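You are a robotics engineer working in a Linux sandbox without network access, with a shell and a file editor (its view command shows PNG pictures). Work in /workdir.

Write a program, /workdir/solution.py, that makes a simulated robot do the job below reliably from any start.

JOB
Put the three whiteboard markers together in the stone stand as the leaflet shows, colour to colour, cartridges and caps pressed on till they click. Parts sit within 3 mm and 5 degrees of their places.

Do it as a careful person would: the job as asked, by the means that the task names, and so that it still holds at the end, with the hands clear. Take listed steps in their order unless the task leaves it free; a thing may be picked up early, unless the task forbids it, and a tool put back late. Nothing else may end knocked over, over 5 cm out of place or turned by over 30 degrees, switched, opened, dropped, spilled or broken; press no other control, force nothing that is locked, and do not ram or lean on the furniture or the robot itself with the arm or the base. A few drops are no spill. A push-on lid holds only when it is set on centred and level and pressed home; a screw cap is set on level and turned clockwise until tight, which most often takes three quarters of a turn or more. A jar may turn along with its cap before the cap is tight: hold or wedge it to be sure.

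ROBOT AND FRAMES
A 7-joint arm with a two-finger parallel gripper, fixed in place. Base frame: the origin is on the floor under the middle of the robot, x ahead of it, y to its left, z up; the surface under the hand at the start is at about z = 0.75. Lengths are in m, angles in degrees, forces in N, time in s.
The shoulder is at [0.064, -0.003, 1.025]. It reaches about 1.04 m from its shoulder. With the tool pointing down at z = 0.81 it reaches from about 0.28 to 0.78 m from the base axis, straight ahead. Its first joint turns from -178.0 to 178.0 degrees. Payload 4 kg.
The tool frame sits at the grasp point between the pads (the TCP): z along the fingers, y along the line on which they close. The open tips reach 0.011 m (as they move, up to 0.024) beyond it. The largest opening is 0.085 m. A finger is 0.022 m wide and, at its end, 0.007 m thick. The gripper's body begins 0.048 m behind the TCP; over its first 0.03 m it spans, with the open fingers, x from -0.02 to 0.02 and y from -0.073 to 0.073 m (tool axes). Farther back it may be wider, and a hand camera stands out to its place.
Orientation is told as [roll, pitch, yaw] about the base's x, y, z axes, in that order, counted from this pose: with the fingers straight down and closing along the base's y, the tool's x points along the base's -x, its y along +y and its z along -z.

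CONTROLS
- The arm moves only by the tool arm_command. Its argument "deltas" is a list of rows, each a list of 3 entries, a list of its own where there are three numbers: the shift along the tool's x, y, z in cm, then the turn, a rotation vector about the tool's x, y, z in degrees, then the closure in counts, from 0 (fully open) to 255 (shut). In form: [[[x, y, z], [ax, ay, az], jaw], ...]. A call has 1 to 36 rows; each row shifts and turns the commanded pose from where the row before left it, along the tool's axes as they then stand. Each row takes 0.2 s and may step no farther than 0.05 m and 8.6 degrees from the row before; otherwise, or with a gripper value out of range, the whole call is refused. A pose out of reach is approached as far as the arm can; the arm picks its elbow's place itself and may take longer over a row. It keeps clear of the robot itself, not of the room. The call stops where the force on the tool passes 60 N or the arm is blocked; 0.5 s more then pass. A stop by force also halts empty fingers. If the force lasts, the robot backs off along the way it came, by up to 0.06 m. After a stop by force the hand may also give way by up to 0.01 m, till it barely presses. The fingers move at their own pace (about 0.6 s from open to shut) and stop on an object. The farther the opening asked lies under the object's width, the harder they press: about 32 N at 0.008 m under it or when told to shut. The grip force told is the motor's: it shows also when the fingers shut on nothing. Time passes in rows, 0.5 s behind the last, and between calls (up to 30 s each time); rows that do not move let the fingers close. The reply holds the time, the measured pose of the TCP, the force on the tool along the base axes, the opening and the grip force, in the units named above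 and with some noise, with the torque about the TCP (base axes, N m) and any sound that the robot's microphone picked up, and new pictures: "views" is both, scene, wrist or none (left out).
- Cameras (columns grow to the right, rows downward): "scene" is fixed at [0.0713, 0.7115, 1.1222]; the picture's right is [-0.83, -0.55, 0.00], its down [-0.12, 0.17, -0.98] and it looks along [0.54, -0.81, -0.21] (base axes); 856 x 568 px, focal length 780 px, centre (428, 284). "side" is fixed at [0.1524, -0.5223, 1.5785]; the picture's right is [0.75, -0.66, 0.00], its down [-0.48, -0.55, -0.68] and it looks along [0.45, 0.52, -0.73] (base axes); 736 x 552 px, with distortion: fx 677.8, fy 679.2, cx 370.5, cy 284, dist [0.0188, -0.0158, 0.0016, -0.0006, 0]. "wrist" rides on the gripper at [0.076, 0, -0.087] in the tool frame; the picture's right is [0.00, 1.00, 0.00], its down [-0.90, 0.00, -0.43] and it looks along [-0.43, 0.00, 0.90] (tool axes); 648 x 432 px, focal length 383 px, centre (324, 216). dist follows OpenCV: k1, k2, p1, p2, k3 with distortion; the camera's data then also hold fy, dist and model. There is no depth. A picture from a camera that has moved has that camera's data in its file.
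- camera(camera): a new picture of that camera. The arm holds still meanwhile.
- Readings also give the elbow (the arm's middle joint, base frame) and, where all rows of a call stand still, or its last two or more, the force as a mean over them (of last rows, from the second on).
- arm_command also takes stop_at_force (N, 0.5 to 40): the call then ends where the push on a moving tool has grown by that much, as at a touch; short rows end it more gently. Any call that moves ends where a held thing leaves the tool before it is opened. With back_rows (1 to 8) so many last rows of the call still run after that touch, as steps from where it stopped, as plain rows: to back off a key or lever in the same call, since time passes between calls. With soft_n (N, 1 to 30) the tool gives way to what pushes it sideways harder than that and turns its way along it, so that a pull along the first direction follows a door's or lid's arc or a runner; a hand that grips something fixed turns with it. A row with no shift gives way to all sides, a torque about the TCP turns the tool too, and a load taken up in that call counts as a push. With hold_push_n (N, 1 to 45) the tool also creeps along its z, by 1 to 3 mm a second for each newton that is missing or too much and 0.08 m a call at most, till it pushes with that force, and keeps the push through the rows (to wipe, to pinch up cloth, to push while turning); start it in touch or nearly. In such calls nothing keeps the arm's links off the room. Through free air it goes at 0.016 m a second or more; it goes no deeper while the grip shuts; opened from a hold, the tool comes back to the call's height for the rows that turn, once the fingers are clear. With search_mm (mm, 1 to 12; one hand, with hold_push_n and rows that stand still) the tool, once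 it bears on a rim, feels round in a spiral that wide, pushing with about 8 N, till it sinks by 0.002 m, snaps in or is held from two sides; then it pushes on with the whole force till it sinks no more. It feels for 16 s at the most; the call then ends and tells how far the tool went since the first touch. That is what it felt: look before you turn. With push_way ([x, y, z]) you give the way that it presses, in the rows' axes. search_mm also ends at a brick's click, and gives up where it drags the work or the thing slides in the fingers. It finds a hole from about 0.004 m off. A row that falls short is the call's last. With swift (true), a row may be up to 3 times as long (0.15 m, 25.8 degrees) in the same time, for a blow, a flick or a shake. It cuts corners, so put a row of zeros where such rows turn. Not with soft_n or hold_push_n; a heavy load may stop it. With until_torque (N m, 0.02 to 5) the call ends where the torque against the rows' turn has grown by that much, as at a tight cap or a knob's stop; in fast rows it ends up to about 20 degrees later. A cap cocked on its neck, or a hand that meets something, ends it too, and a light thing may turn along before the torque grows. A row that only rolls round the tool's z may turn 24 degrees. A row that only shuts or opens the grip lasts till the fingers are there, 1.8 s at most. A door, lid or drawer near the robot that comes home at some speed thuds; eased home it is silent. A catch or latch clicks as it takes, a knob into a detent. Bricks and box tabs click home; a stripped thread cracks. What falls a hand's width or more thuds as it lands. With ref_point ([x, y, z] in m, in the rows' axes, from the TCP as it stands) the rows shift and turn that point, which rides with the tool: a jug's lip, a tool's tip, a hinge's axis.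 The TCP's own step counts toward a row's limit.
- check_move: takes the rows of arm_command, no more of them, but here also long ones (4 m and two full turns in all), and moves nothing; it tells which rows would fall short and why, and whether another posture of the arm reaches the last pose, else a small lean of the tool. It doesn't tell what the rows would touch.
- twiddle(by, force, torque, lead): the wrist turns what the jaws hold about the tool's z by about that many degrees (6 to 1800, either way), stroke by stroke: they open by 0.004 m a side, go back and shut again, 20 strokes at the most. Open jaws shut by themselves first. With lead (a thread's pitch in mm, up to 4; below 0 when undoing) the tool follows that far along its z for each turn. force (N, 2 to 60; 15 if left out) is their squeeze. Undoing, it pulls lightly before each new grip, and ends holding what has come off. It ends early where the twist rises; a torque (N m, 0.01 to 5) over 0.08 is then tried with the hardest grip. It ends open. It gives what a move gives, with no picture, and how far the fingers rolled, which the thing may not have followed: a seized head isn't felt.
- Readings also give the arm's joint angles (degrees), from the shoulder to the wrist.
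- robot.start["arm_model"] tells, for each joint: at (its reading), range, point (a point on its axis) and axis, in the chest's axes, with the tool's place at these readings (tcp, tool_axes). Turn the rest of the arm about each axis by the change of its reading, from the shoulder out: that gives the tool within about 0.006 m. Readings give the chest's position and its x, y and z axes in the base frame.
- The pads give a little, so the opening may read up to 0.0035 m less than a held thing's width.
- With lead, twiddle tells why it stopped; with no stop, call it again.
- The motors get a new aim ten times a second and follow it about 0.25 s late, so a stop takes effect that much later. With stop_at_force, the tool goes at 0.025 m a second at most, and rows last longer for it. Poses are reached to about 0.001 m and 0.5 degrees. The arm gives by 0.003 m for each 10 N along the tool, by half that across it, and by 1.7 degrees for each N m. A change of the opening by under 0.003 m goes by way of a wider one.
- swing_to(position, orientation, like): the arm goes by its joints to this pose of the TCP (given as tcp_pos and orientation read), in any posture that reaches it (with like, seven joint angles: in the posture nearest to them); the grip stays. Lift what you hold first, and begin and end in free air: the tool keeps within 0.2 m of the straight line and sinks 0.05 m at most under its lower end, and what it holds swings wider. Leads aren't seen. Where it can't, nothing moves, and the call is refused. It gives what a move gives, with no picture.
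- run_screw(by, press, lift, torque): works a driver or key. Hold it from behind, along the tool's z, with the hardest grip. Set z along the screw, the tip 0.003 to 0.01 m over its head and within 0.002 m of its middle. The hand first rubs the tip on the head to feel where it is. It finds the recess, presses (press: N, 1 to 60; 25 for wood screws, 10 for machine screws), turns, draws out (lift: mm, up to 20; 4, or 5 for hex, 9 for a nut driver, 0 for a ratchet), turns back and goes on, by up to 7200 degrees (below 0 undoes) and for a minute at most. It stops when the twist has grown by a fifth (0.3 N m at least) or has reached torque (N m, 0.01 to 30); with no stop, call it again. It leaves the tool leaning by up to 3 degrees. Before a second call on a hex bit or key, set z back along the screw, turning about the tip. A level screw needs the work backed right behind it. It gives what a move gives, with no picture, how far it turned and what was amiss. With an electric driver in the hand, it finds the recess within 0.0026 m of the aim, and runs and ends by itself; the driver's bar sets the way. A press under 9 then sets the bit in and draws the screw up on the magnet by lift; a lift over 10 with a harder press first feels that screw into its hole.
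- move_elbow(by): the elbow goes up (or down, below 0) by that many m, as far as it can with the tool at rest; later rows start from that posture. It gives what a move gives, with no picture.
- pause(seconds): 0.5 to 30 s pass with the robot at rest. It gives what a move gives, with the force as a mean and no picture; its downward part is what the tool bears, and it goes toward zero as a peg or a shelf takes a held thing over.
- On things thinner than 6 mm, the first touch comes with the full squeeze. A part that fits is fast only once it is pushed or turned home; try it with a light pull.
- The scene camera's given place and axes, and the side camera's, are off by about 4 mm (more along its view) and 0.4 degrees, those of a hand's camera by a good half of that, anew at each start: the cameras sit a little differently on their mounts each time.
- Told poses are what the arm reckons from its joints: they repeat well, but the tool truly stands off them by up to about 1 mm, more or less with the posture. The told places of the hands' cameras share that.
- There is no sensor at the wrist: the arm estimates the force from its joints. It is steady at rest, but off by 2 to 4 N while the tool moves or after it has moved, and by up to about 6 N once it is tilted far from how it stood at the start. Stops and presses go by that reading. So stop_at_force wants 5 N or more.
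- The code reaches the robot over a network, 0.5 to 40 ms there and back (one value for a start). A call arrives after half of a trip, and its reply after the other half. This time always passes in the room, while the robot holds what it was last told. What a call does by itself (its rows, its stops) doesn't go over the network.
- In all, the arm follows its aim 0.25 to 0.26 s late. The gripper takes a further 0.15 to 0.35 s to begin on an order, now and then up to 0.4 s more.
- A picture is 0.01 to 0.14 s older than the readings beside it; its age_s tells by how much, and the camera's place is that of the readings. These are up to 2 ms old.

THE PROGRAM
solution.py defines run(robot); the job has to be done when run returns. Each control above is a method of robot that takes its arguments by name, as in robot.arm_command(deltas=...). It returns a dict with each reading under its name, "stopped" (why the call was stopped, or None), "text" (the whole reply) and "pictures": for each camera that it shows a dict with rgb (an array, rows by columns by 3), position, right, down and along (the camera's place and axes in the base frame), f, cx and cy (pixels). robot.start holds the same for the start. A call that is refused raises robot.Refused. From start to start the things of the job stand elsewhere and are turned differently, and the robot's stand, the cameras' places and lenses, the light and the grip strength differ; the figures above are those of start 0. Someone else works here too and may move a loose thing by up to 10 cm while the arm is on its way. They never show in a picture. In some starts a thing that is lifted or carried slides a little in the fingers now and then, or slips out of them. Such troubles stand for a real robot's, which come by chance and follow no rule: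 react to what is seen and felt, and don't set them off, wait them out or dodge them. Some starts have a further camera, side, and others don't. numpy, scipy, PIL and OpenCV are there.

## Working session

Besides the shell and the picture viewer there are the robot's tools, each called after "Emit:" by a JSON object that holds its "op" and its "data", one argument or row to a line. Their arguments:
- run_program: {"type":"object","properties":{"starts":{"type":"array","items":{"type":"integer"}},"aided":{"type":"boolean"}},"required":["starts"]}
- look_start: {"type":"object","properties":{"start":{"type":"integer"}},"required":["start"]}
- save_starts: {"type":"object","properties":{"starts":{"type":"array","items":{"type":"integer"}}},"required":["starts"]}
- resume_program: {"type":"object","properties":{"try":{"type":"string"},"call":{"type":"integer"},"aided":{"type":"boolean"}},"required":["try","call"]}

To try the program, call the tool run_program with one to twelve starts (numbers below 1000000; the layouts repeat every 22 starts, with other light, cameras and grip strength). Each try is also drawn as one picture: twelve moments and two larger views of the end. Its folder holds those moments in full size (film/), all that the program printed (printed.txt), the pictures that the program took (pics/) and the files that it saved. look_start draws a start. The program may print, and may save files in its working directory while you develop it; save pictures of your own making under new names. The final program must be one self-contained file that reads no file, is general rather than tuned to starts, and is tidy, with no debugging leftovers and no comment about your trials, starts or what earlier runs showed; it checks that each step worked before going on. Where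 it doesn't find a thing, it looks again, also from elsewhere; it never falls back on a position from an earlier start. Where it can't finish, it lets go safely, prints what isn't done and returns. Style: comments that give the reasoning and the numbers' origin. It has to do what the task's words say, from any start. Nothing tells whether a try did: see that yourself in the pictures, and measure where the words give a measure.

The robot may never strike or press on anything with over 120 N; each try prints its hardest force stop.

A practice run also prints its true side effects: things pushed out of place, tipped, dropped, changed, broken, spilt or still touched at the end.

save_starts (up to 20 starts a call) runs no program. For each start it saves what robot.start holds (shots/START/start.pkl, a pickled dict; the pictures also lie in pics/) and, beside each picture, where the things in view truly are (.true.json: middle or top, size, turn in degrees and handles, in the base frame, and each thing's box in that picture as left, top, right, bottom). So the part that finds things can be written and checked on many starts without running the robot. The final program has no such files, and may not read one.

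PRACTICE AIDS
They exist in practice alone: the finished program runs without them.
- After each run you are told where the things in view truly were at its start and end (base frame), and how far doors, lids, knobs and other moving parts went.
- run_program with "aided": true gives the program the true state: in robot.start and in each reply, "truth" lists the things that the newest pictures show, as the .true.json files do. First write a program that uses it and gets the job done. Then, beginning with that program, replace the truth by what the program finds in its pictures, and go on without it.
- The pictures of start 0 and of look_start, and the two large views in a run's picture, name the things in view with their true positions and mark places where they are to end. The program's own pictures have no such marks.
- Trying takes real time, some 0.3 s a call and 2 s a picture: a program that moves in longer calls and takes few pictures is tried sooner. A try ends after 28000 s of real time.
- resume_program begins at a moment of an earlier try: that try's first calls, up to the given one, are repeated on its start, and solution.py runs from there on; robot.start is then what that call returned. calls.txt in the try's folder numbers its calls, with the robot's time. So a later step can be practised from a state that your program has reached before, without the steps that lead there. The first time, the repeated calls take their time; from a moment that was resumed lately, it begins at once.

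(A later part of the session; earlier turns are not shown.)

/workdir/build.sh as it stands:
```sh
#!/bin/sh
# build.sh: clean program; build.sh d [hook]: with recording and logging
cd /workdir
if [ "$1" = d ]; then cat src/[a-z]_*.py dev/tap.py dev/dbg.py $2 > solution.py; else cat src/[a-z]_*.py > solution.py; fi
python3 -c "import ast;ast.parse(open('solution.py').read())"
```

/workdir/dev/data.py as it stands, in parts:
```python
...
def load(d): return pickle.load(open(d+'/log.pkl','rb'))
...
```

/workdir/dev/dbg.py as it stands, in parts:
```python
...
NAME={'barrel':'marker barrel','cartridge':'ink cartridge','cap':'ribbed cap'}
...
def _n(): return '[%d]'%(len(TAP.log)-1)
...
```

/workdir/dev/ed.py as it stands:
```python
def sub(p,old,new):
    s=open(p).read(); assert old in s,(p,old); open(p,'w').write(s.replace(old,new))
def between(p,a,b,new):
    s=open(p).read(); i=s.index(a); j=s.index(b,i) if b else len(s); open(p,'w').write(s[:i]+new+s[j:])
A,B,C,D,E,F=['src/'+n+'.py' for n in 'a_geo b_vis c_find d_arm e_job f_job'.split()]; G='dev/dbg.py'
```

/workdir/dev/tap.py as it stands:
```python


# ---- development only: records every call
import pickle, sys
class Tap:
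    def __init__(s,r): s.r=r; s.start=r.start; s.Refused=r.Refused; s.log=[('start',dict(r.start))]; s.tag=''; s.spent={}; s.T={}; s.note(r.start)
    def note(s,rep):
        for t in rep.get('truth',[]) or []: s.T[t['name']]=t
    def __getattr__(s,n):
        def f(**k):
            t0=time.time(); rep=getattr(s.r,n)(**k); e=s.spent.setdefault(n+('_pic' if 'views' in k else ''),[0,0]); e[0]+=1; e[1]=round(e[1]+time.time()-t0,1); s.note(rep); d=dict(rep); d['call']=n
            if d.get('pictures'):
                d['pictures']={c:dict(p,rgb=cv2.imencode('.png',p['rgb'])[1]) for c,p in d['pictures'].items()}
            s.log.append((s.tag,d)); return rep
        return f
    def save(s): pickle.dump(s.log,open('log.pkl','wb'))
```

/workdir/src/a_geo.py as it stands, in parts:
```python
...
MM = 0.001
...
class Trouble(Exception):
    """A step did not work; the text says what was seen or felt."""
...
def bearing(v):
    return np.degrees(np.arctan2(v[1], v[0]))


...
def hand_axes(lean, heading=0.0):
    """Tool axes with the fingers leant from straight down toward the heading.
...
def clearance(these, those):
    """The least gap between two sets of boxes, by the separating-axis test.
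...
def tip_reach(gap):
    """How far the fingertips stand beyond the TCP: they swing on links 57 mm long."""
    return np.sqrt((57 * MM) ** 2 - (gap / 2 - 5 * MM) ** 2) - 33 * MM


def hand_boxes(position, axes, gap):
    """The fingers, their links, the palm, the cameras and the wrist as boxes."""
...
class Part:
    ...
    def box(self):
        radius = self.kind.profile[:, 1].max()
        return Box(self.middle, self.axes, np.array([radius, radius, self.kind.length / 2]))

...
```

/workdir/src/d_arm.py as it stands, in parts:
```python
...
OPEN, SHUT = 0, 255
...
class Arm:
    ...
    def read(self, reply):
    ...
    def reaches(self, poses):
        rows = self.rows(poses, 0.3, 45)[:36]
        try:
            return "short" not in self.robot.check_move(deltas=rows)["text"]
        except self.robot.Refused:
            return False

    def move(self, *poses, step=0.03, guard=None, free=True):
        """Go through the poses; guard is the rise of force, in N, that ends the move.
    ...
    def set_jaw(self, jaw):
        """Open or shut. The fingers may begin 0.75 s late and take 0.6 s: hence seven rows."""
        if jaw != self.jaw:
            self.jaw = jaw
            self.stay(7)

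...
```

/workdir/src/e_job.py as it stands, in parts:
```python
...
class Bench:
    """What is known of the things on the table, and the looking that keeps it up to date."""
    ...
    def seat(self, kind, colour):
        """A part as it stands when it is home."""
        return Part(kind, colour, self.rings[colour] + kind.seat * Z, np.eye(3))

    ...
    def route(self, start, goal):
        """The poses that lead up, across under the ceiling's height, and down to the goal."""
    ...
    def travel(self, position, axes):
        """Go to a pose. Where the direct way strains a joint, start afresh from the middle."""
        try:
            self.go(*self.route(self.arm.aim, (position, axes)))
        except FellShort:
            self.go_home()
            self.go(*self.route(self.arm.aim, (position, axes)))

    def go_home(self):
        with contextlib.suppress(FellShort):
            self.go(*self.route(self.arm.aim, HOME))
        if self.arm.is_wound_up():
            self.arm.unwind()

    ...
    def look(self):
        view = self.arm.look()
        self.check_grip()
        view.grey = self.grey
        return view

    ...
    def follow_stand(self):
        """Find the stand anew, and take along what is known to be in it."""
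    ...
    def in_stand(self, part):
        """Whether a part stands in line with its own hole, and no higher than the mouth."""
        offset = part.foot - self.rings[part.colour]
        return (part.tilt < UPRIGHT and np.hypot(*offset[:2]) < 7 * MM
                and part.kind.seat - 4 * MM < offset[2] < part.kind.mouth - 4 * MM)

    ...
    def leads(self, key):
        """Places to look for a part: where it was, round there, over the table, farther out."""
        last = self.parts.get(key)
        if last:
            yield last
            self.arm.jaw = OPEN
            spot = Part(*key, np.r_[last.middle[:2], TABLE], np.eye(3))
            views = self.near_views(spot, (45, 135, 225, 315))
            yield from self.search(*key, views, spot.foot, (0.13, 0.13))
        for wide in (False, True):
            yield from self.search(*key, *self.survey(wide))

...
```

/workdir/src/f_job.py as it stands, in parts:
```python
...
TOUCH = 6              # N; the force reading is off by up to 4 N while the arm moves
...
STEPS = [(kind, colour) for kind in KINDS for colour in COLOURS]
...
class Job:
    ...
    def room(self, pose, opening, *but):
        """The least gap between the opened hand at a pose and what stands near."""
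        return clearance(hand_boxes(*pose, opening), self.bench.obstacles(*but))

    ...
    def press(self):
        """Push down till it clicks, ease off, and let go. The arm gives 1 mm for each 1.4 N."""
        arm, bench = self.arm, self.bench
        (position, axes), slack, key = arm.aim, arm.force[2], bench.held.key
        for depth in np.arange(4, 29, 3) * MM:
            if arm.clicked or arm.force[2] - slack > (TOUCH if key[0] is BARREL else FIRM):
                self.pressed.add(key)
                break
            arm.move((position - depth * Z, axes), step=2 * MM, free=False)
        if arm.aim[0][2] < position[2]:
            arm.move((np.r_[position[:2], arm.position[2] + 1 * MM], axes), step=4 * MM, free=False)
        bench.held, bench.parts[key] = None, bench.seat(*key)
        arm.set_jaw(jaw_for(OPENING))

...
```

```bash
cd /workdir; grep -vE "move (True|False)|held share" runs/020_start80/out.txt | cut -c1-190 | awk 'NR<=14 || /red cart|RAKED/' | head -60
```

```text
[19] mount [ 76.1  -1.5 -86.1] {'black': [598.9, -8.6, 801.1], 'red': [599.0, -68.6, 801.1], 'blue': [599.2, -128.6, 801.1]}
[43] search black barrel (0.25, 0.5) ['err[-2.1 13.  44.9] tilt172.8/0', 'err[ 66.8 313.5 -55.3] tilt87.6/0']
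  joints [22.6, 6.8, 25.9, 95.3, 175.1, -53.4, -175.5]
[51] unwind -> [-0.3, 6.9, -0.3, 94.7, 0.2, 53.0, 0.0]
[53] t157 confirm black barrel share 0.24 like 0.28 None None
[61] search black barrel (0.13, 0.13) ['err[ 0.7  7.  29.7] tilt5.7/0', 'err[-0.5 -2.6 27.3] tilt8.0/0', 'err[ 3.1 -5.6 39.6] tilt170.1/0']
[65] t179 confirm black barrel share 0.28 like 0.37 None None
  joints [19.6, 6.9, 23.0, 94.9, 175.1, -53.9, -175.2]
[73] unwind -> [-1.1, 7.2, -0.9, 94.2, 0.2, 53.9, 0.2]
[75] t206 confirm black barrel share 0.35 like 0.35 None None
[84] t227 confirm black barrel share 0.25 like 0.27 None None
[108] search black barrel (0.25, 0.5) ['err[-0.9  1.7  0.1] tilt0.1/0']
[112] t278 confirm black barrel share 0.83 like 0.00 err[-1.2  2.2 -0.9] tilt0.1/0 [-0.1  0.7 -1.1]
[113]  plan slant 33 roll 1 lean 33 open 30 room 3.3 direct 1
[240] t502 confirm red cartridge share 0.70 like 0.88 err[-0.1  1.2  1.3] tilt87.8/88 False
[252]  RAKED red cartridge [   8.9 -178.2   18.2] [-0. -1.  0.] tcp [  -6.5 -177.7   63.9] [ 0.  0. -1.]
[262] t566 confirm red cartridge share 0.76 like 0.92 err[ 0.2  1.8 -0.9] tilt88.1/88 False
[270]  RAKED red cartridge [   6.2 -177.6   16. ] [-0. -1.  0.] tcp [ -11.5 -177.4   64.6] [-0. -0. -1.]
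[280] t623 confirm red cartridge share 0.42 like 0.48 None None
[288] search red cartridge (0.13, 0.13) ['err[ 0.2  2.  -0.7] tilt88.0/88', 'err[ 1.3 33.6 -2.3] tilt94.2/88']
[298] t669 confirm red cartridge share 0.78 like 0.90 err[ 0.2  1.6 -0.7] tilt87.9/88 False
[309]  RAKED red cartridge [   0.2 -177.8   16.2] [-0. -1.  0.] tcp [ -24.1 -177.5   63.8] [ 0. -0. -1.]
[318] t717 confirm red cartridge share 0.30 like -0.27 None None
[328] search red cartridge (0.13, 0.13) ['err[0.4 2.1 0. ] tilt88.4/88', 'err[ 1.3 12.7 -0.3] tilt91.6/88', 'err[ 3.1 34.1 -1.6] tilt93.3/88']
[337] t763 confirm red cartridge share 0.76 like 0.91 err[ 0.2  1.9 -0.5] tilt87.8/88 False
[374] t843 confirm red cartridge share 0.84 like 0.91 err[-0.4  1.8 -1.6] tilt0.3/0 [-0.7  0.3 -1.2]
```

```bash
cd /workdir; grep -vE "move (True|False)|held share" runs/021_start113/out.txt | cut -c1-170 | head -60
```

```text
[19] mount [ 72.4  -0.4 -80.7] {'black': [650.8, 39.5, 801.3], 'red': [650.8, -20.5, 801.3], 'blue': [650.8, -80.5, 801.3]}
[43] search black cartridge (0.25, 0.5) ['err[-37.4 282.4 -78.6] tilt89.2/0', 'err[-47.4 279.1 -79.3] tilt92.4/0']
[43] search red barrel (0.25, 0.5) ['err[-15.   47.9  43.8] tilt138.8/0', 'err[ -9.6 -11.9   5.6] tilt89.8/0', 'err[-20.8  21.8  72.4] tilt170.2/0']
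[43] search blue barrel (0.25, 0.5) ['err[-4.7  3.2 31. ] tilt173.5/0', 'err[ -5.1 -11.9  22.1] tilt170.6/0', 'err[-65.5 548.7 -59.9] tilt93.1/0']
[47] t171 confirm black barrel share 0.79 like 0.48 err[0.5 0.3 1.1] tilt0.3/0 [ 0.9 -0.3  0.6]
[48]  plan slant 45 roll 70 lean -45 open 30 room 7.9 direct 0
[62]  gripped share 0.88 gap 17.0
[66]  pressed, click False
[70] t233 confirm black barrel share 0.82 like 0.48 err[1.1 0.3 1.1] tilt0.2/0 [ 0.4 -0.4  0.6]
[78] t259 confirm red barrel share 0.19 like 0.12 None None
[87] search red barrel (0.13, 0.13) ['err[ 25.4 -12.2  88.1] tilt5.9/0', 'err[ 4.9 -2.  25.3] tilt169.8/0', 'err[ 8.7 -4.5 36.4] tilt169.2/0']
[91] t295 confirm red barrel share 0.20 like 0.00 None None
[100] t312 confirm red barrel share 0.45 like 0.00 None None
[109] t336 confirm red barrel share 0.27 like 0.31 None None
[134] search red barrel (0.25, 0.5) ['err[-12.   -8.3  42.9] tilt5.3/0', 'err[-9.  22.9 67.9] tilt174.1/0', 'err[-5.3  1.3 25.4] tilt155.7/0']
[138] t416 confirm red barrel share 0.22 like 0.24 None None
[147] t439 confirm red barrel share 0.26 like 0.22 None None
  joints [-50.9, 15.9, -65.2, 93.1, 22.8, 56.5, -18.9]
[151] unwind -> [-2.8, 7.1, -3.0, 94.4, 0.7, 53.7, -0.2]
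[158] t467 confirm red barrel share 0.32 like 0.27 None None
[186] search red barrel (0.3, 0.58) ['err[-8.1  9.4 19.4] tilt28.1/0', 'err[ 5.9  2.3 51.3] tilt11.0/0', 'err[ 4.4 -2.1 81.2] tilt166.4/0']
[195] t605 confirm red barrel share 0.14 like -0.04 None None
[203] t625 confirm red barrel share 0.14 like 0.01 None None
  joints [-50.2, 15.6, -64.0, 92.8, 21.9, 56.7, -18.2]
[205] unwind -> [-4.4, 7.2, -5.0, 94.1, 1.3, 53.9, -0.8]
[213] t654 confirm red barrel share 0.21 like -0.02 None None
Trouble: the red barrel is nowhere to be seen.
[238] search red barrel (0.25, 0.5) ['err[-12.1  -5.8  30.6] tilt4.5/0', 'err[-20.5  22.4  69.3] tilt169.3/0', 'err[-6.9 15.5 21.7] tilt148.3/0']
[242] t735 confirm red barrel share 0.21 like 0.25 None None
[250] t757 confirm red barrel share 0.20 like 0.20 None None
[259] t782 confirm red barrel share 0.34 like 0.12 None None
[287] search red barrel (0.3, 0.58) ['err[ 2.1 12.8 23.5] tilt153.6/0', 'err[13.1 -3.9 97.4] tilt172.3/0', 'err[ 4.8 -2.3 86. ] tilt166.9/0']
[295] t906 confirm red barrel share 0.29 like 0.12 None None
  joints [23.7, 6.9, 27.2, 95.1, 174.8, -53.9, -175.2]
[301] unwind -> [1.3, 7.0, 1.6, 94.3, -0.3, 53.7, 0.5]
[305] t942 confirm red barrel share 0.18 like 0.01 None None
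[313] t961 confirm red barrel share 0.20 like 0.00 None None
Trouble: the red barrel is nowhere to be seen.
[322] t986 confirm blue barrel share 0.39 like 0.39 None None
  joints [65.5, 20.4, 89.7, 96.7, 146.7, -61.3, -149.4]
[324] unwind -> [0.6, 6.4, 1.0, 95.3, -0.4, 52.7, 0.6]
[332] search blue barrel (0.13, 0.13) ['err[-2.  -5.4 32.1] tilt5.8/0', 'err[ 6.7  0.6 30.5] tilt173.5/0']
[336] t1041 confirm blue barrel share 0.52 like 0.62 err[-0.3 -5.1 31.2] tilt5.1/0 False
[337]  plan slant 15 roll -83 lean 10 open 30 room 5.0 direct 1
[343]  gripped share 0.51 gap 16.7
[349]  mouth heading 45 share 0.98 [-0.2  0.1 -0. ]
[363]  mouth heading 45 share 0.97 [-0.4 -0.2 -0. ]
[372]  pressed, click False
[376] t1175 confirm blue barrel share 0.87 like 0.00 err[ 0.1 -0.   1.4] tilt0.4/0 [-1.   0.5  0.9]
  joints [18.9, 6.7, 22.3, 95.2, 175.0, -53.6, -174.8]
[382] unwind -> [-2.8, 7.0, -2.7, 94.5, 0.3, 53.5, 0.3]
[386] t1216 confirm black cartridge share 0.28 like 0.17 None None
[394] search black cartridge (0.13, 0.13) ['err[-17.7 155.4 -30.2] tilt174.2/0']
[403] t1263 confirm black cartridge share 0.22 like 0.20 None None
[427] search black cartridge (0.25, 0.5) ['err[-32.7 283.2 -78.3] tilt89.1/0', 'err[-44.9 279.2 -78.9] tilt91.7/0', 'err[-56.8 275.6 -81.4] tilt95.3/0']
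[437] t1355 confirm black cartridge share 0.30 like 0.15 None None
  joints [19.8, 6.9, 22.9, 94.9, 175.4, -53.8, -175.1]
[443] unwind -> [0.5, 6.9, 1.1, 94.6, -0.5, 53.2, 1.3]
[447] t1394 confirm black cartridge share 0.36 like 0.18 None None
  joints [-42.1, 11.5, -50.3, 93.7, 13.5, 54.1, -11.3]
```

```bash
cd /workdir; cat > /tmp/e.py <<'E'
exec(open('dev/ed.py').read())
sub(E,'''            yield last
            self.arm.jaw = OPEN
''','''            yield last
            if self.in_stand(last):    # the stand may have been moved, and the part with it
                self.follow_stand()
                yield self.seat(*key)
            self.arm.jaw = OPEN
''')
sub(F,'''            arm.move((position - depth * Z, axes), step=2 * MM, free=False)
''','''            arm.move((position - depth * Z, axes), step=2 * MM, free=False)
        else:
            if arm.force[2] - slack < TOUCH and not arm.clicked:
                raise Trouble(f"there is nothing under the {bench.held}")
''')
E
python3 /tmp/e.py
cat > dev/h_resume.py <<'E'
def HOOK():
    ts=Bench.take_stock; J={}; init=Job.__init__
    def i2(s,r): init(s,r); J['j']=s
    Job.__init__=i2
    def seed(s):
        for k,c in STEPS:
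            t=TAP.T.get(c+' '+NAME[k.name])
            if t and np.linalg.norm(np.array(t['centre'])-s.seat(k,c).middle)<0.004: s.parts[k,c]=s.seat(k,c); J['j'].done.add((k,c)); J['j'].pressed.add((k,c))
    search=Bench.search
    def s2(s,k,c,*a): return [] if (k,c) in J['j'].done else search(s,k,c,*a)
    Bench.search=s2
    def t2(s): seed(s); print('SEEDED',len(s.parts)); ts(s)
    Bench.take_stock=t2
E
cat > dev/h_stand.py <<'E'
def HOOK():
    rng=np.random.default_rng(int(TAP.start['pictures']['wrist']['rgb'].sum())); adv=Job.advance; seen=collections.Counter()
    when={(STEPS[int(rng.integers(0,4))],int(rng.integers(1,3))),(STEPS[int(rng.integers(4,9))],int(rng.integers(1,3)))}; true={}
    def shove(s):
        b,arm=s.bench,s.arm; o,R=b.stand; first=not true; true['x']=1; sg=1 if first else -1; y=rng.choice([-30,30,0])*MM
        for lean,head in itertools.product((0,10,20,30),(0,180)):
            axes=hand_axes(lean*(1 if (head==0)==(sg<0) else -1),head+bearing(R[:,0])); p=o+R@[sg*0.062,y,0.04]-tip_reach(0)*axes[:,2]
            q=p-sg*0.013*R[:,0]
            if s.room((p,axes),0)>0.002 and clearance(hand_boxes(q,axes,0),[x.box() for x in b.parts.values()])>0.002 and arm.reaches(b.route(arm.aim,(p,axes))): break
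        else: print('no shove'); return
        arm.set_jaw(SHUT); b.travel(p,axes); arm.move((p-sg*rng.uniform(0.035,0.055)*R[:,0],axes),step=0.002,free=False); arm.move((p+0.002*Z,axes),step=0.005); b.go_home(); b.look()
        t=TAP.T['stone marker stand']; print(_n(),'SHOVED to',t['centre'],t['yaw'],'from',o*1000)
    def a2(s,k,c):
        seen[k,c]+=1
        if ((k,c),seen[k,c]) in when: shove(s)
        adv(s,k,c)
    Job.advance=a2
import collections
E
./build.sh d dev/h_resume.py
```

```text
(no output)
```

Emit:
{"op": "resume_program", "data": {
  "try": "018_start113",
  "call": 353,
  "aided": true
}}

```text
start 113: the program ran to its end; ended at 821 s after 192 calls; force stops 0; side effects: none; picture: runs/022_start113/film.png
truly, at the start (base frame, m): black marker barrel middle [0.63, 0.195, 0.806], turned -90.0 degrees; red marker barrel middle [0.63, 0.14, 0.806], turned -90.0 degrees; blue marker barrel middle [0.63, 0.25, 0.806], turned -90.0 degrees; black ink cartridge middle [0.69, -0.29, 0.817], turned -90.0 degrees; black ribbed cap middle [0.514, -0.363, 0.759], turned 168.0 degrees; red ink cartridge middle [0.69, -0.18, 0.817], turned -90.0 degrees; red ribbed cap middle [0.737, -0.019, 0.781], turned 64.0 degrees; blue ink cartridge middle [0.69, -0.235, 0.817], turned -90.0 degrees; blue ribbed cap middle [0.649, -0.24, 0.781], turned 31.0 degrees; stone marker stand middle [0.65, -0.02, 0.78], turned -90.0 degrees; marker work board middle [0.65, -0.02, 0.768], turned -90.0 degrees; paper drawer middle [0.439, -0.198, 0.649], slid to 0.0 (shut 0.0, open 0.3)
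truly, at the end (base frame, m): black marker barrel middle [0.651, 0.039, 0.816], turned -147.0 degrees; red marker barrel middle [0.65, -0.02, 0.816], turned -105.0 degrees; blue marker barrel middle [0.65, -0.08, 0.816], turned -105.0 degrees; black ink cartridge middle [0.651, 0.039, 0.842], turned 3.0 degrees; black ribbed cap middle [0.651, 0.039, 0.889], turned -105.0 degrees; red ink cartridge middle [0.65, -0.021, 0.842], turned -45.0 degrees; red ribbed cap middle [0.65, -0.021, 0.889], turned -104.0 degrees; blue ink cartridge middle [0.65, -0.08, 0.842], turned -75.0 degrees; blue ribbed cap middle [0.65, -0.08, 0.889], turned 31.0 degrees; stone marker stand middle [0.65, -0.02, 0.78], turned -90.0 degrees; marker work board middle [0.65, -0.02, 0.768], turned -90.0 degrees; marker leaflet middle [0.902, -0.01, 0.883], turned -90.0 degrees
truly, parts that move: paper drawer slides from 0 (shut) to 300 (open) mm: 0 at the start, 0 to 0 on the way, 0 at the end; binder clip lever turns from 0 (shut) to 38 (open) degrees: -0 at the start, -0 to -0 on the way, -0 at the end; case lid turns from 0 (shut) to 170 (open) degrees: -0 at the start, -0 to -0 on the way, -0 at the end
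Trouble: the red cap is not where it was a moment ago.
All three markers are together.
```

```bash
cd /workdir; grep -vE "move (True)|held share" runs/022_start113/out.txt | cut -c1-170 | head -40; ./build.sh d dev/h_stand.py
```

```text
[19] mount [ 73.1  -0.5 -80.3] {'black': [650.8, 39.4, 801.3], 'red': [650.8, -20.6, 801.3], 'blue': [650.8, -80.6, 801.3]}
SEEDED 7
[47] t111 confirm red cap share 0.88 like 0.86 err[ 1.3 -0.8  0.9] tilt0.2/0 False
[57]    move False short [ 0.   0.4 10.7] F [0.5 0.3 0.9]  
[59]  RAKED red cap [-14.5  20.8  73.5] [-0.  0.  1.] tcp [-43.1  21.  138.1] [ 0.3 -0.  -0.9]
[63] t154 confirm red cap share 0.27 like 0.10 None None
[71] search red cap (0.13, 0.13) ['err[ 59.7 -24.9  81.9] tilt5.2/180', 'err[ 1.1  1.4 19. ] tilt2.6/180', 'err[ 4.2  8.2 -2.6] tilt158.0/180']
[75] t195 confirm red cap share 0.30 like 0.00 None None
[79] t208 confirm red cap share 0.53 like 0.72 err[ 0.9  5.5 15.3] tilt3.2/180 False
  mouth: share 0.53/0.62 hollow 1.12/0.00 bearing -96 tilt 178
[80]  plan slant 45 roll 0 lean -135 open 30 room 12.5 direct 0
Trouble: the red cap is not where it was a moment ago.
  joints [-50.6, 16.2, -65.6, 92.9, 23.6, 56.9, -19.8]
[86] unwind -> [-4.7, 7.1, -5.5, 94.3, 1.4, 53.5, -0.9]
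[92] t246 confirm red cap share 0.77 like 0.58 err[ 0.7 -0.  -0.5] tilt179.7/180 False
  mouth: share 0.76/0.69 hollow 1.10/0.00 bearing -33 tilt 179
[93]  plan slant 46 roll -0 lean -135 open 30 room 12.5 direct 0
[104]  gripped share 0.86 gap 17.7
[119] t342 confirm red cap share 0.87 like 0.95 err[ 0.9 -0.7  0.1] tilt91.0/91 False
  mouth: share 0.88/0.70 hollow -0.04/-0.31 bearing -89 tilt 91
[120]  plan slant 13 roll -86 lean 78 open 30 room 14.5 direct 1
[129]  gripped share 0.91 gap 18.0
[135]  mouth heading -0 share 0.72 [-0.6  0.5 99.1]
[140]    move False short [0.4 0.2 9.5] F [ 1.2 -0.2 -2. ] snap 
[141]  pressed, click True
[145] t426 confirm red cap share 0.76 like 0.54 err[1.1 0.  0.9] tilt0.4/0 [ 0.3 -0.5  0.8]
[149] t436 confirm blue cap share 0.86 like 0.78 err[ 0.9 -0.8  0.2] tilt0.4/0 False
[150]  plan slant 0 roll 20 lean -0 open 30 room 6.7 direct 1
[156]  gripped share 0.81 gap 18.3
[162]  mouth heading -0 share 0.76 [ 0.2  0.6 99.1]
[171]    move False short [ 0.5 -0.3  9.4] F [-0.3  0.7  1.3]  
[175]  pressed, click True
[179] t493 confirm blue cap share 0.77 like 0.50 err[ 0.6 -0.8  0.6] tilt0.6/0 [-0.  -0.4  0.5]
[183] t498 confirm black cap share 0.76 like 0.19 err[0.3 0.3 0.3] tilt0.7/0 [ 0.2 -0.2  0.3]
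[187] t503 confirm red cap share 0.74 like 0.69 err[ 0.8 -0.2  0.6] tilt1.0/0 [-0.  -0.9  0.5]
[191] t508 confirm blue cap share 0.76 like 0.51 err[ 0.5 -0.8  0.9] tilt0.7/0 [-0.1 -0.4  0.8]
All three markers are together.
real 510.0574278831482 cpu 22.196013776999997 calls {'arm_command': [122, 349.8], 'arm_command_pic': [61, 123.9], 'check_move': [8, 11.1], 'swing_to': [1, 4.3]} MB 267
```

Emit:
{"op": "run_program", "data": {
  "starts": [242,248,253,262],
  "aided": true
}}

```text
start 242: the program ran to its end; ended at 585 s after 413 calls; force stops 0; side effects: none; picture: runs/023_start242/film.png
truly, at the start (base frame, m): black marker barrel middle [0.63, 0.195, 0.806], turned -90.0 degrees; red marker barrel middle [0.63, 0.14, 0.806], turned -90.0 degrees; blue marker barrel middle [0.63, 0.25, 0.806], turned -90.0 degrees; black ink cartridge middle [0.69, -0.29, 0.817], turned -90.0 degrees; black ribbed cap middle [0.624, -0.363, 0.772], turned -175.0 degrees; red ink cartridge middle [0.69, -0.18, 0.817], turned -90.0 degrees; red ribbed cap middle [0.583, -0.049, 0.781], turned -164.0 degrees; blue ink cartridge middle [0.69, -0.235, 0.817], turned -90.0 degrees; blue ribbed cap middle [0.526, 0.057, 0.781], turned 3.0 degrees; stone marker stand middle [0.65, -0.02, 0.78], turned -90.0 degrees; marker work board middle [0.65, -0.02, 0.768], turned -90.0 degrees; paper drawer middle [0.439, -0.198, 0.649], slid to 0.0 (shut 0.0, open 0.3); marker leaflet middle [0.902, -0.01, 0.883], turned -90.0 degrees; scribble pad middle [0.595, -0.45, 0.754], turned -98.0 degrees
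truly, at the end (base frame, m): black marker barrel middle [0.652, 0.039, 0.816], turned -162.0 degrees; red marker barrel middle [0.641, -0.02, 0.816], turned -113.0 degrees; blue marker barrel middle [0.627, -0.079, 0.816], turned -117.0 degrees; black ink cartridge middle [0.652, 0.039, 0.842], turned -44.0 degrees; black ribbed cap middle [0.652, 0.038, 0.889], turned -139.0 degrees; red ink cartridge middle [0.641, -0.02, 0.842], turned -42.0 degrees; red ribbed cap middle [0.641, -0.02, 0.889], turned -145.0 degrees; blue ink cartridge middle [0.627, -0.079, 0.842], turned -87.0 degrees; blue ribbed cap middle [0.627, -0.079, 0.889], turned 7.0 degrees; stone marker stand middle [0.64, -0.02, 0.78], turned -102.0 degrees; marker work board middle [0.65, -0.02, 0.768], turned -90.0 degrees; marker leaflet middle [0.902, -0.01, 0.883], turned -90.0 degrees
truly, parts that move: paper drawer slides from 0 (shut) to 300 (open) mm: 0 at the start, 0 to 0 on the way, 0 at the end; case lid turns from 0 (shut) to 170 (open) degrees: -0 at the start, -0 to -0 on the way, -0 at the end
All three markers are together.

start 248: the program ran to its end; ended at 1032 s after 646 calls; force stops 1, the hardest at 79 N; side effects: none; picture: runs/023_start248/film.png
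truly, at the start (base frame, m): black marker barrel middle [0.63, 0.245, 0.806], turned -90.0 degrees; red marker barrel middle [0.63, 0.19, 0.806], turned -90.0 degrees; blue marker barrel middle [0.63, 0.3, 0.806], turned -90.0 degrees; black ink cartridge middle [0.69, -0.24, 0.817], turned -90.0 degrees; black ribbed cap middle [0.724, -0.121, 0.781], turned -82.0 degrees; red ink cartridge middle [0.69, -0.13, 0.817], turned -90.0 degrees; red ribbed cap middle [0.466, -0.049, 0.772], turned -42.0 degrees; blue ink cartridge middle [0.69, -0.185, 0.817], turned -90.0 degrees; blue ribbed cap middle [0.486, -0.234, 0.772], turned 151.0 degrees; stone marker stand middle [0.65, 0.03, 0.78], turned -90.0 degrees; marker work board middle [0.65, 0.03, 0.768], turned -90.0 degrees; wooden bead middle [0.55, 0.401, 0.771], turned -65.0 degrees; wooden bead middle [0.536, 0.408, 0.771], turned -90.0 degrees; wooden bead middle [0.565, 0.394, 0.771], turned -40.0 degrees; wooden bead middle [0.579, 0.387, 0.771], turned -14.0 degrees; wooden bead middle [0.593, 0.38, 0.771], turned 10.0 degrees
truly, at the end (base frame, m): black marker barrel middle [0.627, 0.09, 0.816], turned 75.0 degrees; red marker barrel middle [0.487, 0.01, 0.765], turned 104.0 degrees; blue marker barrel middle [0.627, -0.031, 0.816], turned -123.0 degrees; black ink cartridge middle [0.627, 0.09, 0.842], turned -30.0 degrees; black ribbed cap middle [0.627, 0.09, 0.889], turned -67.0 degrees; red ink cartridge middle [0.513, 0.012, 0.769], turned -119.0 degrees; red ribbed cap middle [0.466, -0.049, 0.772], turned -42.0 degrees; blue ink cartridge middle [0.627, -0.031, 0.842], turned -75.0 degrees; blue ribbed cap middle [0.627, -0.031, 0.889], turned -179.0 degrees; stone marker stand middle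 [0.627, 0.03, 0.78], turned -90.0 degrees; marker work board middle [0.648, 0.03, 0.768], turned -90.0 degrees; marker leaflet middle [0.902, 0.04, 0.883], turned -90.0 degrees
truly, parts that move: binder clip lever turns from 0 (shut) to 38 (open) degrees: -0 at the start, -0 to -0 on the way, -0 at the end; case lid turns from 0 (shut) to 170 (open) degrees: -0 at the start, -0 to -0 on the way, -0 at the end; upper notebook cover turns from 0 (shut) to 178 (open) degrees: -0 at the start, -0 to -0 on the way, -0 at the end; lower notebook cover turns from 0 (shut) to 178 (open) degrees: -0 at the start, -0 to -0 on the way, -0 at the end
Trouble: the arm was stopped on its way.
Trouble: the red cartridge is nowhere to be seen.
Trouble: the red cartridge is nowhere to be seen.
Not in place: red cartridge, red cap

start 253: the program ran to its end; ended at 524 s after 380 calls; force stops 0; side effects: none; picture: runs/023_start253/film.png
truly, at the start (base frame, m): black marker barrel middle [0.63, 0.195, 0.806], turned -90.0 degrees; red marker barrel middle [0.63, 0.14, 0.806], turned -90.0 degrees; blue marker barrel middle [0.63, 0.25, 0.806], turned -90.0 degrees; black ink cartridge middle [0.69, -0.29, 0.817], turned -90.0 degrees; black ribbed cap middle [0.727, -0.076, 0.781], turned 62.0 degrees; red ink cartridge middle [0.69, -0.18, 0.817], turned -90.0 degrees; red ribbed cap middle [0.584, 0.089, 0.781], turned -112.0 degrees; blue ink cartridge middle [0.69, -0.235, 0.817], turned -90.0 degrees; blue ribbed cap middle [0.557, 0.151, 0.781], turned 166.0 degrees; wooden bead middle [0.536, 0.358, 0.771], turned -90.0 degrees; wooden bead middle [0.545, 0.371, 0.771], turned 35.0 degrees; wooden bead middle [0.55, 0.351, 0.771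], turned -65.0 degrees; wooden bead middle [0.55, 0.385, 0.771], turned 160.0 degrees; wooden bead middle [0.559, 0.364, 0.771], turned 60.0 degrees; wooden bead middle [0.565, 0.344, 0.771], turned -40.0 degrees; wooden bead middle [0.564, 0.378, 0.771], turned -175.0 degrees
truly, at the end (base frame, m): black marker barrel middle [0.668, 0.043, 0.816], turned -139.0 degrees; red marker barrel middle [0.68, -0.016, 0.816], turned -93.0 degrees; blue marker barrel middle [0.692, -0.075, 0.816], turned -94.0 degrees; black ink cartridge middle [0.668, 0.043, 0.842], turned -33.0 degrees; black ribbed cap middle [0.668, 0.043, 0.889], turned 74.0 degrees; red ink cartridge middle [0.68, -0.016, 0.842], turned -33.0 degrees; red ribbed cap middle [0.68, -0.016, 0.889], turned -111.0 degrees; blue ink cartridge middle [0.692, -0.075, 0.842], turned -64.0 degrees; blue ribbed cap middle [0.692, -0.075, 0.889], turned 118.0 degrees; stone marker stand middle [0.68, -0.016, 0.78], turned -78.0 degrees; marker work board middle [0.65, -0.02, 0.768], turned -90.0 degrees; marker leaflet middle [0.902, -0.01, 0.883], turned -90.0 degrees
truly, parts that move: paper drawer slides from 0 (shut) to 300 (open) mm: 0 at the start, 0 to 0 on the way, 0 at the end; binder clip lever turns from 0 (shut) to 38 (open) degrees: -0 at the start, -0 to -0 on the way, -0 at the end; case lid turns from 0 (shut) to 170 (open) degrees: -0 at the start, -0 to -0 on the way, -0 at the end
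All three markers are together.

start 262: the program ran to its end; ended at 631 s after 438 calls; force stops 0; side effects: none; picture: runs/023_start262/film.png
truly, at the start (base frame, m): black marker barrel middle [0.58, 0.345, 0.806], turned -90.0 degrees; red marker barrel middle [0.58, 0.29, 0.806], turned -90.0 degrees; blue marker barrel middle [0.58, 0.4, 0.806], turned -90.0 degrees; black ink cartridge middle [0.64, -0.14, 0.817], turned -90.0 degrees; black ribbed cap middle [0.724, 0.102, 0.781], turned -39.0 degrees; red ink cartridge middle [0.64, -0.03, 0.817], turned -90.0 degrees; red ribbed cap middle [0.49, -0.056, 0.781], turned -116.0 degrees; blue ink cartridge middle [0.64, -0.085, 0.817], turned -90.0 degrees; blue ribbed cap middle [0.505, 0.108, 0.781], turned 55.0 degrees; stone marker stand middle [0.6, 0.13, 0.78], turned -90.0 degrees; marker work board middle [0.6, 0.13, 0.768], turned -90.0 degrees
truly, at the end (base frame, m): black marker barrel middle [0.581, 0.19, 0.816], turned -140.0 degrees; red marker barrel middle [0.581, 0.129, 0.816], turned 63.0 degrees; blue marker barrel middle [0.581, 0.07, 0.816], turned -121.0 degrees; black ink cartridge middle [0.581, 0.19, 0.842], turned -29.0 degrees; black ribbed cap middle [0.581, 0.19, 0.889], turned -38.0 degrees; red ink cartridge middle [0.581, 0.129, 0.842], turned -45.0 degrees; red ribbed cap middle [0.581, 0.129, 0.889], turned -101.0 degrees; blue ink cartridge middle [0.581, 0.07, 0.842], turned -91.0 degrees; blue ribbed cap middle [0.581, 0.07, 0.889], turned 100.0 degrees; stone marker stand middle [0.581, 0.13, 0.78], turned -90.0 degrees; marker work board middle [0.6, 0.13, 0.768], turned -90.0 degrees; marker leaflet middle [0.852, 0.14, 0.883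], turned -90.0 degrees
truly, parts that move: paper drawer slides from 0 (shut) to 300 (open) mm: 0 at the start, 0 to 0 on the way, 0 at the end; binder clip lever turns from 0 (shut) to 38 (open) degrees: -0 at the start, -0 to -0 on the way, -0 at the end; case lid turns from 0 (shut) to 170 (open) degrees: -0 at the start, -0 to -0 on the way, -0 at the end
All three markers are together.
```

```bash
cd /workdir; grep -E "SHOVED|no shove|FOLLOW" runs/023_start*/out.txt | cut -c1-130; grep -vE "held share" runs/023_start248/out.txt | cut -c1-170 | grep -B32 -A6 -m1 "Trouble"
```

```text
runs/023_start242/out.txt:[157] SHOVED to [0.622, -0.017, 0.78] -101.0 from [649.6 -19.9 751.1]
runs/023_start242/out.txt:[180] FOLLOW STAND {'black': array([0.6, 0. , 0.8]), 'red': array([ 0.6, -0. ,  0.8]), 'blue': array([ 0
runs/023_start242/out.txt:[267] SHOVED to [0.64, -0.02, 0.78] -102.0 from [622.2 -16.7 751.1]
runs/023_start242/out.txt:[294] FOLLOW STAND {'black': array([0.7, 0. , 0.8]), 'red': array([ 0.6, -0. ,  0.8]), 'blue': array([ 0
runs/023_start248/out.txt:[85] SHOVED to [0.627, 0.03, 0.78] -90.0 from [649.4  30.1 750.8]
runs/023_start248/out.txt:[93] FOLLOW STAND {'black': array([0.6, 0.1, 0.8]), 'red': array([0.6, 0. , 0.8]), 'blue': array([ 0.6, 
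runs/023_start248/out.txt:[280] FOLLOW STAND {'black': array([0.6, 0.1, 0.8]), 'red': array([0.6, 0. , 0.8]), 'blue': array([ 0.6,
runs/023_start253/out.txt:no shove
runs/023_start253/out.txt:[285] SHOVED to [0.68, -0.016, 0.78] -78.0 from [650.8 -20.2 749.8]
runs/023_start253/out.txt:[309] FOLLOW STAND {'black': array([0.7, 0. , 0.8]), 'red': array([ 0.7, -0. ,  0.8]), 'blue': array([ 0
runs/023_start262/out.txt:[124] SHOVED to [0.581, 0.13, 0.78] -90.0 from [600.  129.6 749.7]
runs/023_start262/out.txt:[132] FOLLOW STAND {'black': array([0.6, 0.2, 0.8]), 'red': array([0.6, 0.1, 0.8]), 'blue': array([0.6, 
runs/023_start262/out.txt:no shove
[168]    move False short [ 0.5 -0.2  6.6] F [ 1.5 -0.3 -0.3]  
[169]    move True short [0.2 0.1 4. ] F [-0.3 -0.5  6.4]  
[170]    move True short [ 0.  -0.1 -0.2] F [ 2.1 -0.1 -0.4]  
[171]  pressed, click False
[175] t448 confirm red barrel share 0.73 like 0.91 err[0.3 0.7 0.6] tilt0.4/0 [ 1.2 -0.6 -0.4]
[179] t454 confirm blue barrel share 0.80 like 0.90 err[ 0.1 -0.1  0.9] tilt0.4/0 False
[180]  plan slant 10 roll 4 lean 10 open 30 room 25.5 direct 1
[189]  gripped share 0.77 gap 17.5
[195]  mouth heading -0 share 0.88 [ 0.2  0.2 -0. ]
[203]    move True short [ 0.2 -0.2  0.5] F [ 0.4  1.7 -0.4]  
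[204]    move False short [0.1 0.1 6.6] F [2.1 1.3 0.5]  
[205]    move True short [ 0.3 -0.2  3.9] F [-0.1  2.6  6.2]  
[206]    move True short [0.8 0.1 7.1] F [-0.6  1.4 11.4]  
[207]    move True short [ 0.5  0.  -0.5] F [ 4.   1.6 -1.1]  
[208]  pressed, click False
[212] t505 confirm blue barrel share 0.72 like 0.90 err[-0.1  0.5  0.4] tilt0.1/0 [-0.  -0.6 -0.5]
[216] t511 confirm black cartridge share 0.67 like 0.63 err[0.1 0.5 0.4] tilt0.2/0 False
[217]  plan slant 10 roll -26 lean 10 open 30 room 9.2 direct 1
[223]  gripped share 0.80 gap 13.2
[229]  mouth heading 15 share 0.75 [-0.5  0.6 61.8]
[237]    move True short [-0.1  0.3 -0.3] F [0.5 2.3 0.1]  
[238]    move False short [0.7 0.7 5.7] F [2.1 0.  0.7] snap 
[239]  pressed, click True
[243] t585 confirm black cartridge share 0.72 like 0.53 err[-0.4  0.2 -0. ] tilt0.1/0 [-0.   0.2 -0.4]
[247] t593 confirm red cartridge share 0.74 like 0.82 err[-0.1  0.3  0.7] tilt0.3/0 False
[248]  plan slant 10 roll -34 lean 10 open 30 room 15.6 direct 1
[256]  gripped share 0.77 gap 13.2
[262]  mouth heading -0 share 0.71 [ 0.7  0.1 61.9]
[266]    move True short [-0.8 -0.1 -0. ] F [ 2.8 -0.4 -0.3]  
[267]    move False short [-0.8  0.3  6.2] F [ 1.  -1.   0.8] snap 
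[268]  pressed, click True
[271]    move False short [22.6  2.2 72.3] F [2.3 1.  2.9]  stopped in row 10: the force on the tool passed it
Trouble: the arm was stopped on its way.
[276] t661 confirm red cartridge share 0.16 like 0.00 None None
[280] FOLLOW STAND {'black': array([0.6, 0.1, 0.8]), 'red': array([0.6, 0. , 0.8]), 'blue': array([ 0.6, -0. ,  0.8])}
[284] t674 confirm red cartridge share 0.18 like 0.00 None None
[292] search red cartridge (0.13, 0.13) ['err[22.5 -5.5 26.9] tilt153.7/81', 'err[45.7  6.9  5. ] tilt93.6/81', 'err[-14.6 -61.1  47.3] tilt165.0/81']
  joints [-51.2, 48.4, -109.1, 92.5, 65.8, 87.3, -51.9]
[299] unwind -> [-4.3, 7.3, -4.3, 93.9, 0.1, 54.2, 0.2]
```

```bash
cd /workdir; python3 - <<'E'
import pickle,numpy as np
L=pickle.load(open('runs/023_start248/log.pkl','rb'))
for i in range(266,274):
    t,r=L[i]
    x={x['name']:x for x in r.get('truth',[]) or []}
    print(i,t,r.get('time_s'),r.get('tcp_pos'),r.get('orientation'),r.get('finger_gap'),r.get('wrist_force'),r.get('joint angles'),r.get('stopped'),[(x[n]['centre'],x[n]['tilt']) for n in ('red ink cartridge',) if n in x])
print(L[271][1]['text'][:700])
E
```

```text
266 insert 398.3 [0.625, 0.0297, 0.9663] [0.0, 10.1, 179.3] 0.0132 [2.8, -0.4, -0.3] [0.8, 31.5, -3.9, 79.7, 3.3, 58.9, -6.2] None [([0.627, 0.029, 0.914], 0)]
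267 insert 404.3 [0.6243, 0.03, 0.8936] [-0.1, 10.2, 179.3] 0.0132 [1.0, -1.0, 0.8] [1.1, 35.8, -3.5, 86.6, 3.8, 47.5, -6.8] stopped in row 27: the force on the tool changed by as much as was asked; the commanded pose now lies on the row's line, as far along as the tool got [([0.626, 0.03, 0.842], 0)]
268  406.6 [0.6234, 0.0297, 0.8937] [-0.1, 10.1, 179.3] 0.03 [2.1, 0.3, -0.4] [1.1, 35.7, -3.5, 86.8, 3.8, 47.4, -6.8] None [([0.626, 0.03, 0.842], 0)]
269  None None None None None None None [([0.626, 0.03, 0.842], 0)]
270  409.0 [0.6234, 0.0297, 0.8938] [-0.1, 10.2, 179.3] 0.0132 [1.8, 0.9, -0.1] [1.1, 35.7, -3.5, 86.8, 3.8, 47.4, -6.8] None [([0.626, 0.029, 0.842], 0)]
271  411.6 [0.5827, 0.0325, 0.8865] [0.3, 14.3, 179.9] 0.0 [2.3, 1.0, 2.9] [2.4, 29.8, -2.7, 100.7, 4.7, 35.4, -8.1] stopped in row 10: the force on the tool passed its limit at 79 N (the readings are from after the stop); the commanded pose is now the measured one [([0.567, 0.021, 0.799], 63)]
272 let_go 413.9 [0.5787, 0.0313, 0.8794] [0.2, 13.5, 179.9] 0.03 [1.1, 0.7, 0.8] [2.1, 30.3, -2.8, 101.2, 4.6, 35.1, -7.9] None [([0.513, 0.012, 0.769], 81)]
273 near_views 415.7 [0.5706, 0.1315, 0.9408] [0.1, 14.3, -177.5] 0.03 [0.7, -0.2, -0.7] [14.3, 26.0, -3.0, 95.1, 6.8, 45.2, -18.5] None [([0.513, 0.012, 0.769], 81)]
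time_s: 411.6
tcp_pos: [0.5827, 0.0325, 0.8865]
orientation: [0.3, 14.3, 179.9]
wrist_force: [2.3, 1.0, 2.9]
torque: [-0.15, 0.31, 0.0]
finger_gap: 0.0
grasp_force: 24.9
joint angles: [2.4, 29.8, -2.7, 100.7, 4.7, 35.4, -8.1]
elbow: [0.269, 0.0029, 1.39]
joints allow a turn about the tool's z of: [220.0, -230.0]
chest position: [0.0001, -0.0, 1.0248]
chest axes: [[1.0, 0.0, 0.0], [0.0, 1.0, 0.0], [0.0, 0.0, 1.0]]
stops so far: 1, the hardest at 79 N
stopped in row 10: the force on the tool passed its limit at 79 N (the readings are from after the stop); the commanded pose is now the measured one
```

```bash
cd /workdir; grep -vE "held share|move True" runs/023_start248/out.txt | cut -c1-150 | sed -n '7,26p'; echo; grep -vE "held share|move True" runs/023_start262/out.txt | cut -c1-150 | grep -A12 SHOVED
```

```text
[78]  pressed, click False
[85] SHOVED to [0.627, 0.03, 0.78] -90.0 from [649.4  30.1 750.8]
[89] t241 confirm black barrel share 0.09 like 0.00 None None
[93] FOLLOW STAND {'black': array([0.6, 0.1, 0.8]), 'red': array([0.6, 0. , 0.8]), 'blue': array([ 0.6, -0. ,  0.8])}
[97] t262 confirm black barrel share 0.15 like 0.02 None None
[105] search black barrel (0.13, 0.13) ['err[-0.7 -0.3 -0.5] tilt89.8/90']
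[113] t303 confirm black barrel share 0.74 like 0.37 err[-0.4 -0.5  0.2] tilt90.2/90 False
[114]  plan slant 29 roll 169 lean 65 open 30 room 75.4 direct 1
[120]  gripped share 0.61 gap 17.5
  joints [-50.1, 15.0, -63.0, 93.3, 20.7, 55.7, -17.2]
[124] unwind -> [-3.4, 6.8, -3.2, 94.7, 0.1, 53.2, 0.3]
[128]  mouth heading 15 share 0.85 [ 0.  0. -0.]
[133]    move False short [0.5 0.1 8.1] F [ 1.1 -0.3  0.8]  
[136]  pressed, click False
[140] t382 confirm black barrel share 0.68 like 0.90 err[0.1 0.1 0.4] tilt0.3/0 [-0.6 -0.1 -0.5]
[144] t387 confirm red barrel share 0.74 like 0.90 err[ 0.  -0.1  0.7] tilt0.5/0 False
[145]  plan slant 10 roll -2 lean 10 open 30 room 23.9 direct 1
[153]  gripped share 0.74 gap 16.7
[159]  mouth heading -0 share 0.87 [ 0.1  0.  -0. ]
[168]    move False short [ 0.5 -0.2  6.6] F [ 1.5 -0.3 -0.3]  

[124] SHOVED to [0.581, 0.13, 0.78] -90.0 from [600.  129.6 749.7]
[128] t331 confirm red barrel share 0.10 like 0.01 None None
[132] FOLLOW STAND {'black': array([0.6, 0.2, 0.8]), 'red': array([0.6, 0.1, 0.8]), 'blue': array([0.6, 0.1, 0.8])}
[136] t354 confirm red barrel share 0.16 like 0.24 None None
[144] search red barrel (0.13, 0.13) ['err[-0.7  0.3 -0.2] tilt90.4/91']
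[153] t389 confirm red barrel share 0.72 like 0.67 err[-0.6  0.1  0.4] tilt90.3/91 False
[154]  plan slant 29 roll 168 lean 65 open 30 room 42.7 direct 1
[161]  gripped share 0.62 gap 17.5
[168]  mouth heading -0 share 0.89 [ 0.3 -0.1 -0. ]
[177]    move False short [-0.2  0.1  8.8] F [-0.6  2.5  0.2]  
[181]  pressed, click False
  joints [-57.1, 30.2, -89.1, 92.4, 44.5, 66.7, -36.4]
[183] unwind -> [-6.1, 7.6, -6.6, 93.5, 0.8, 54.1, -0.3]
```

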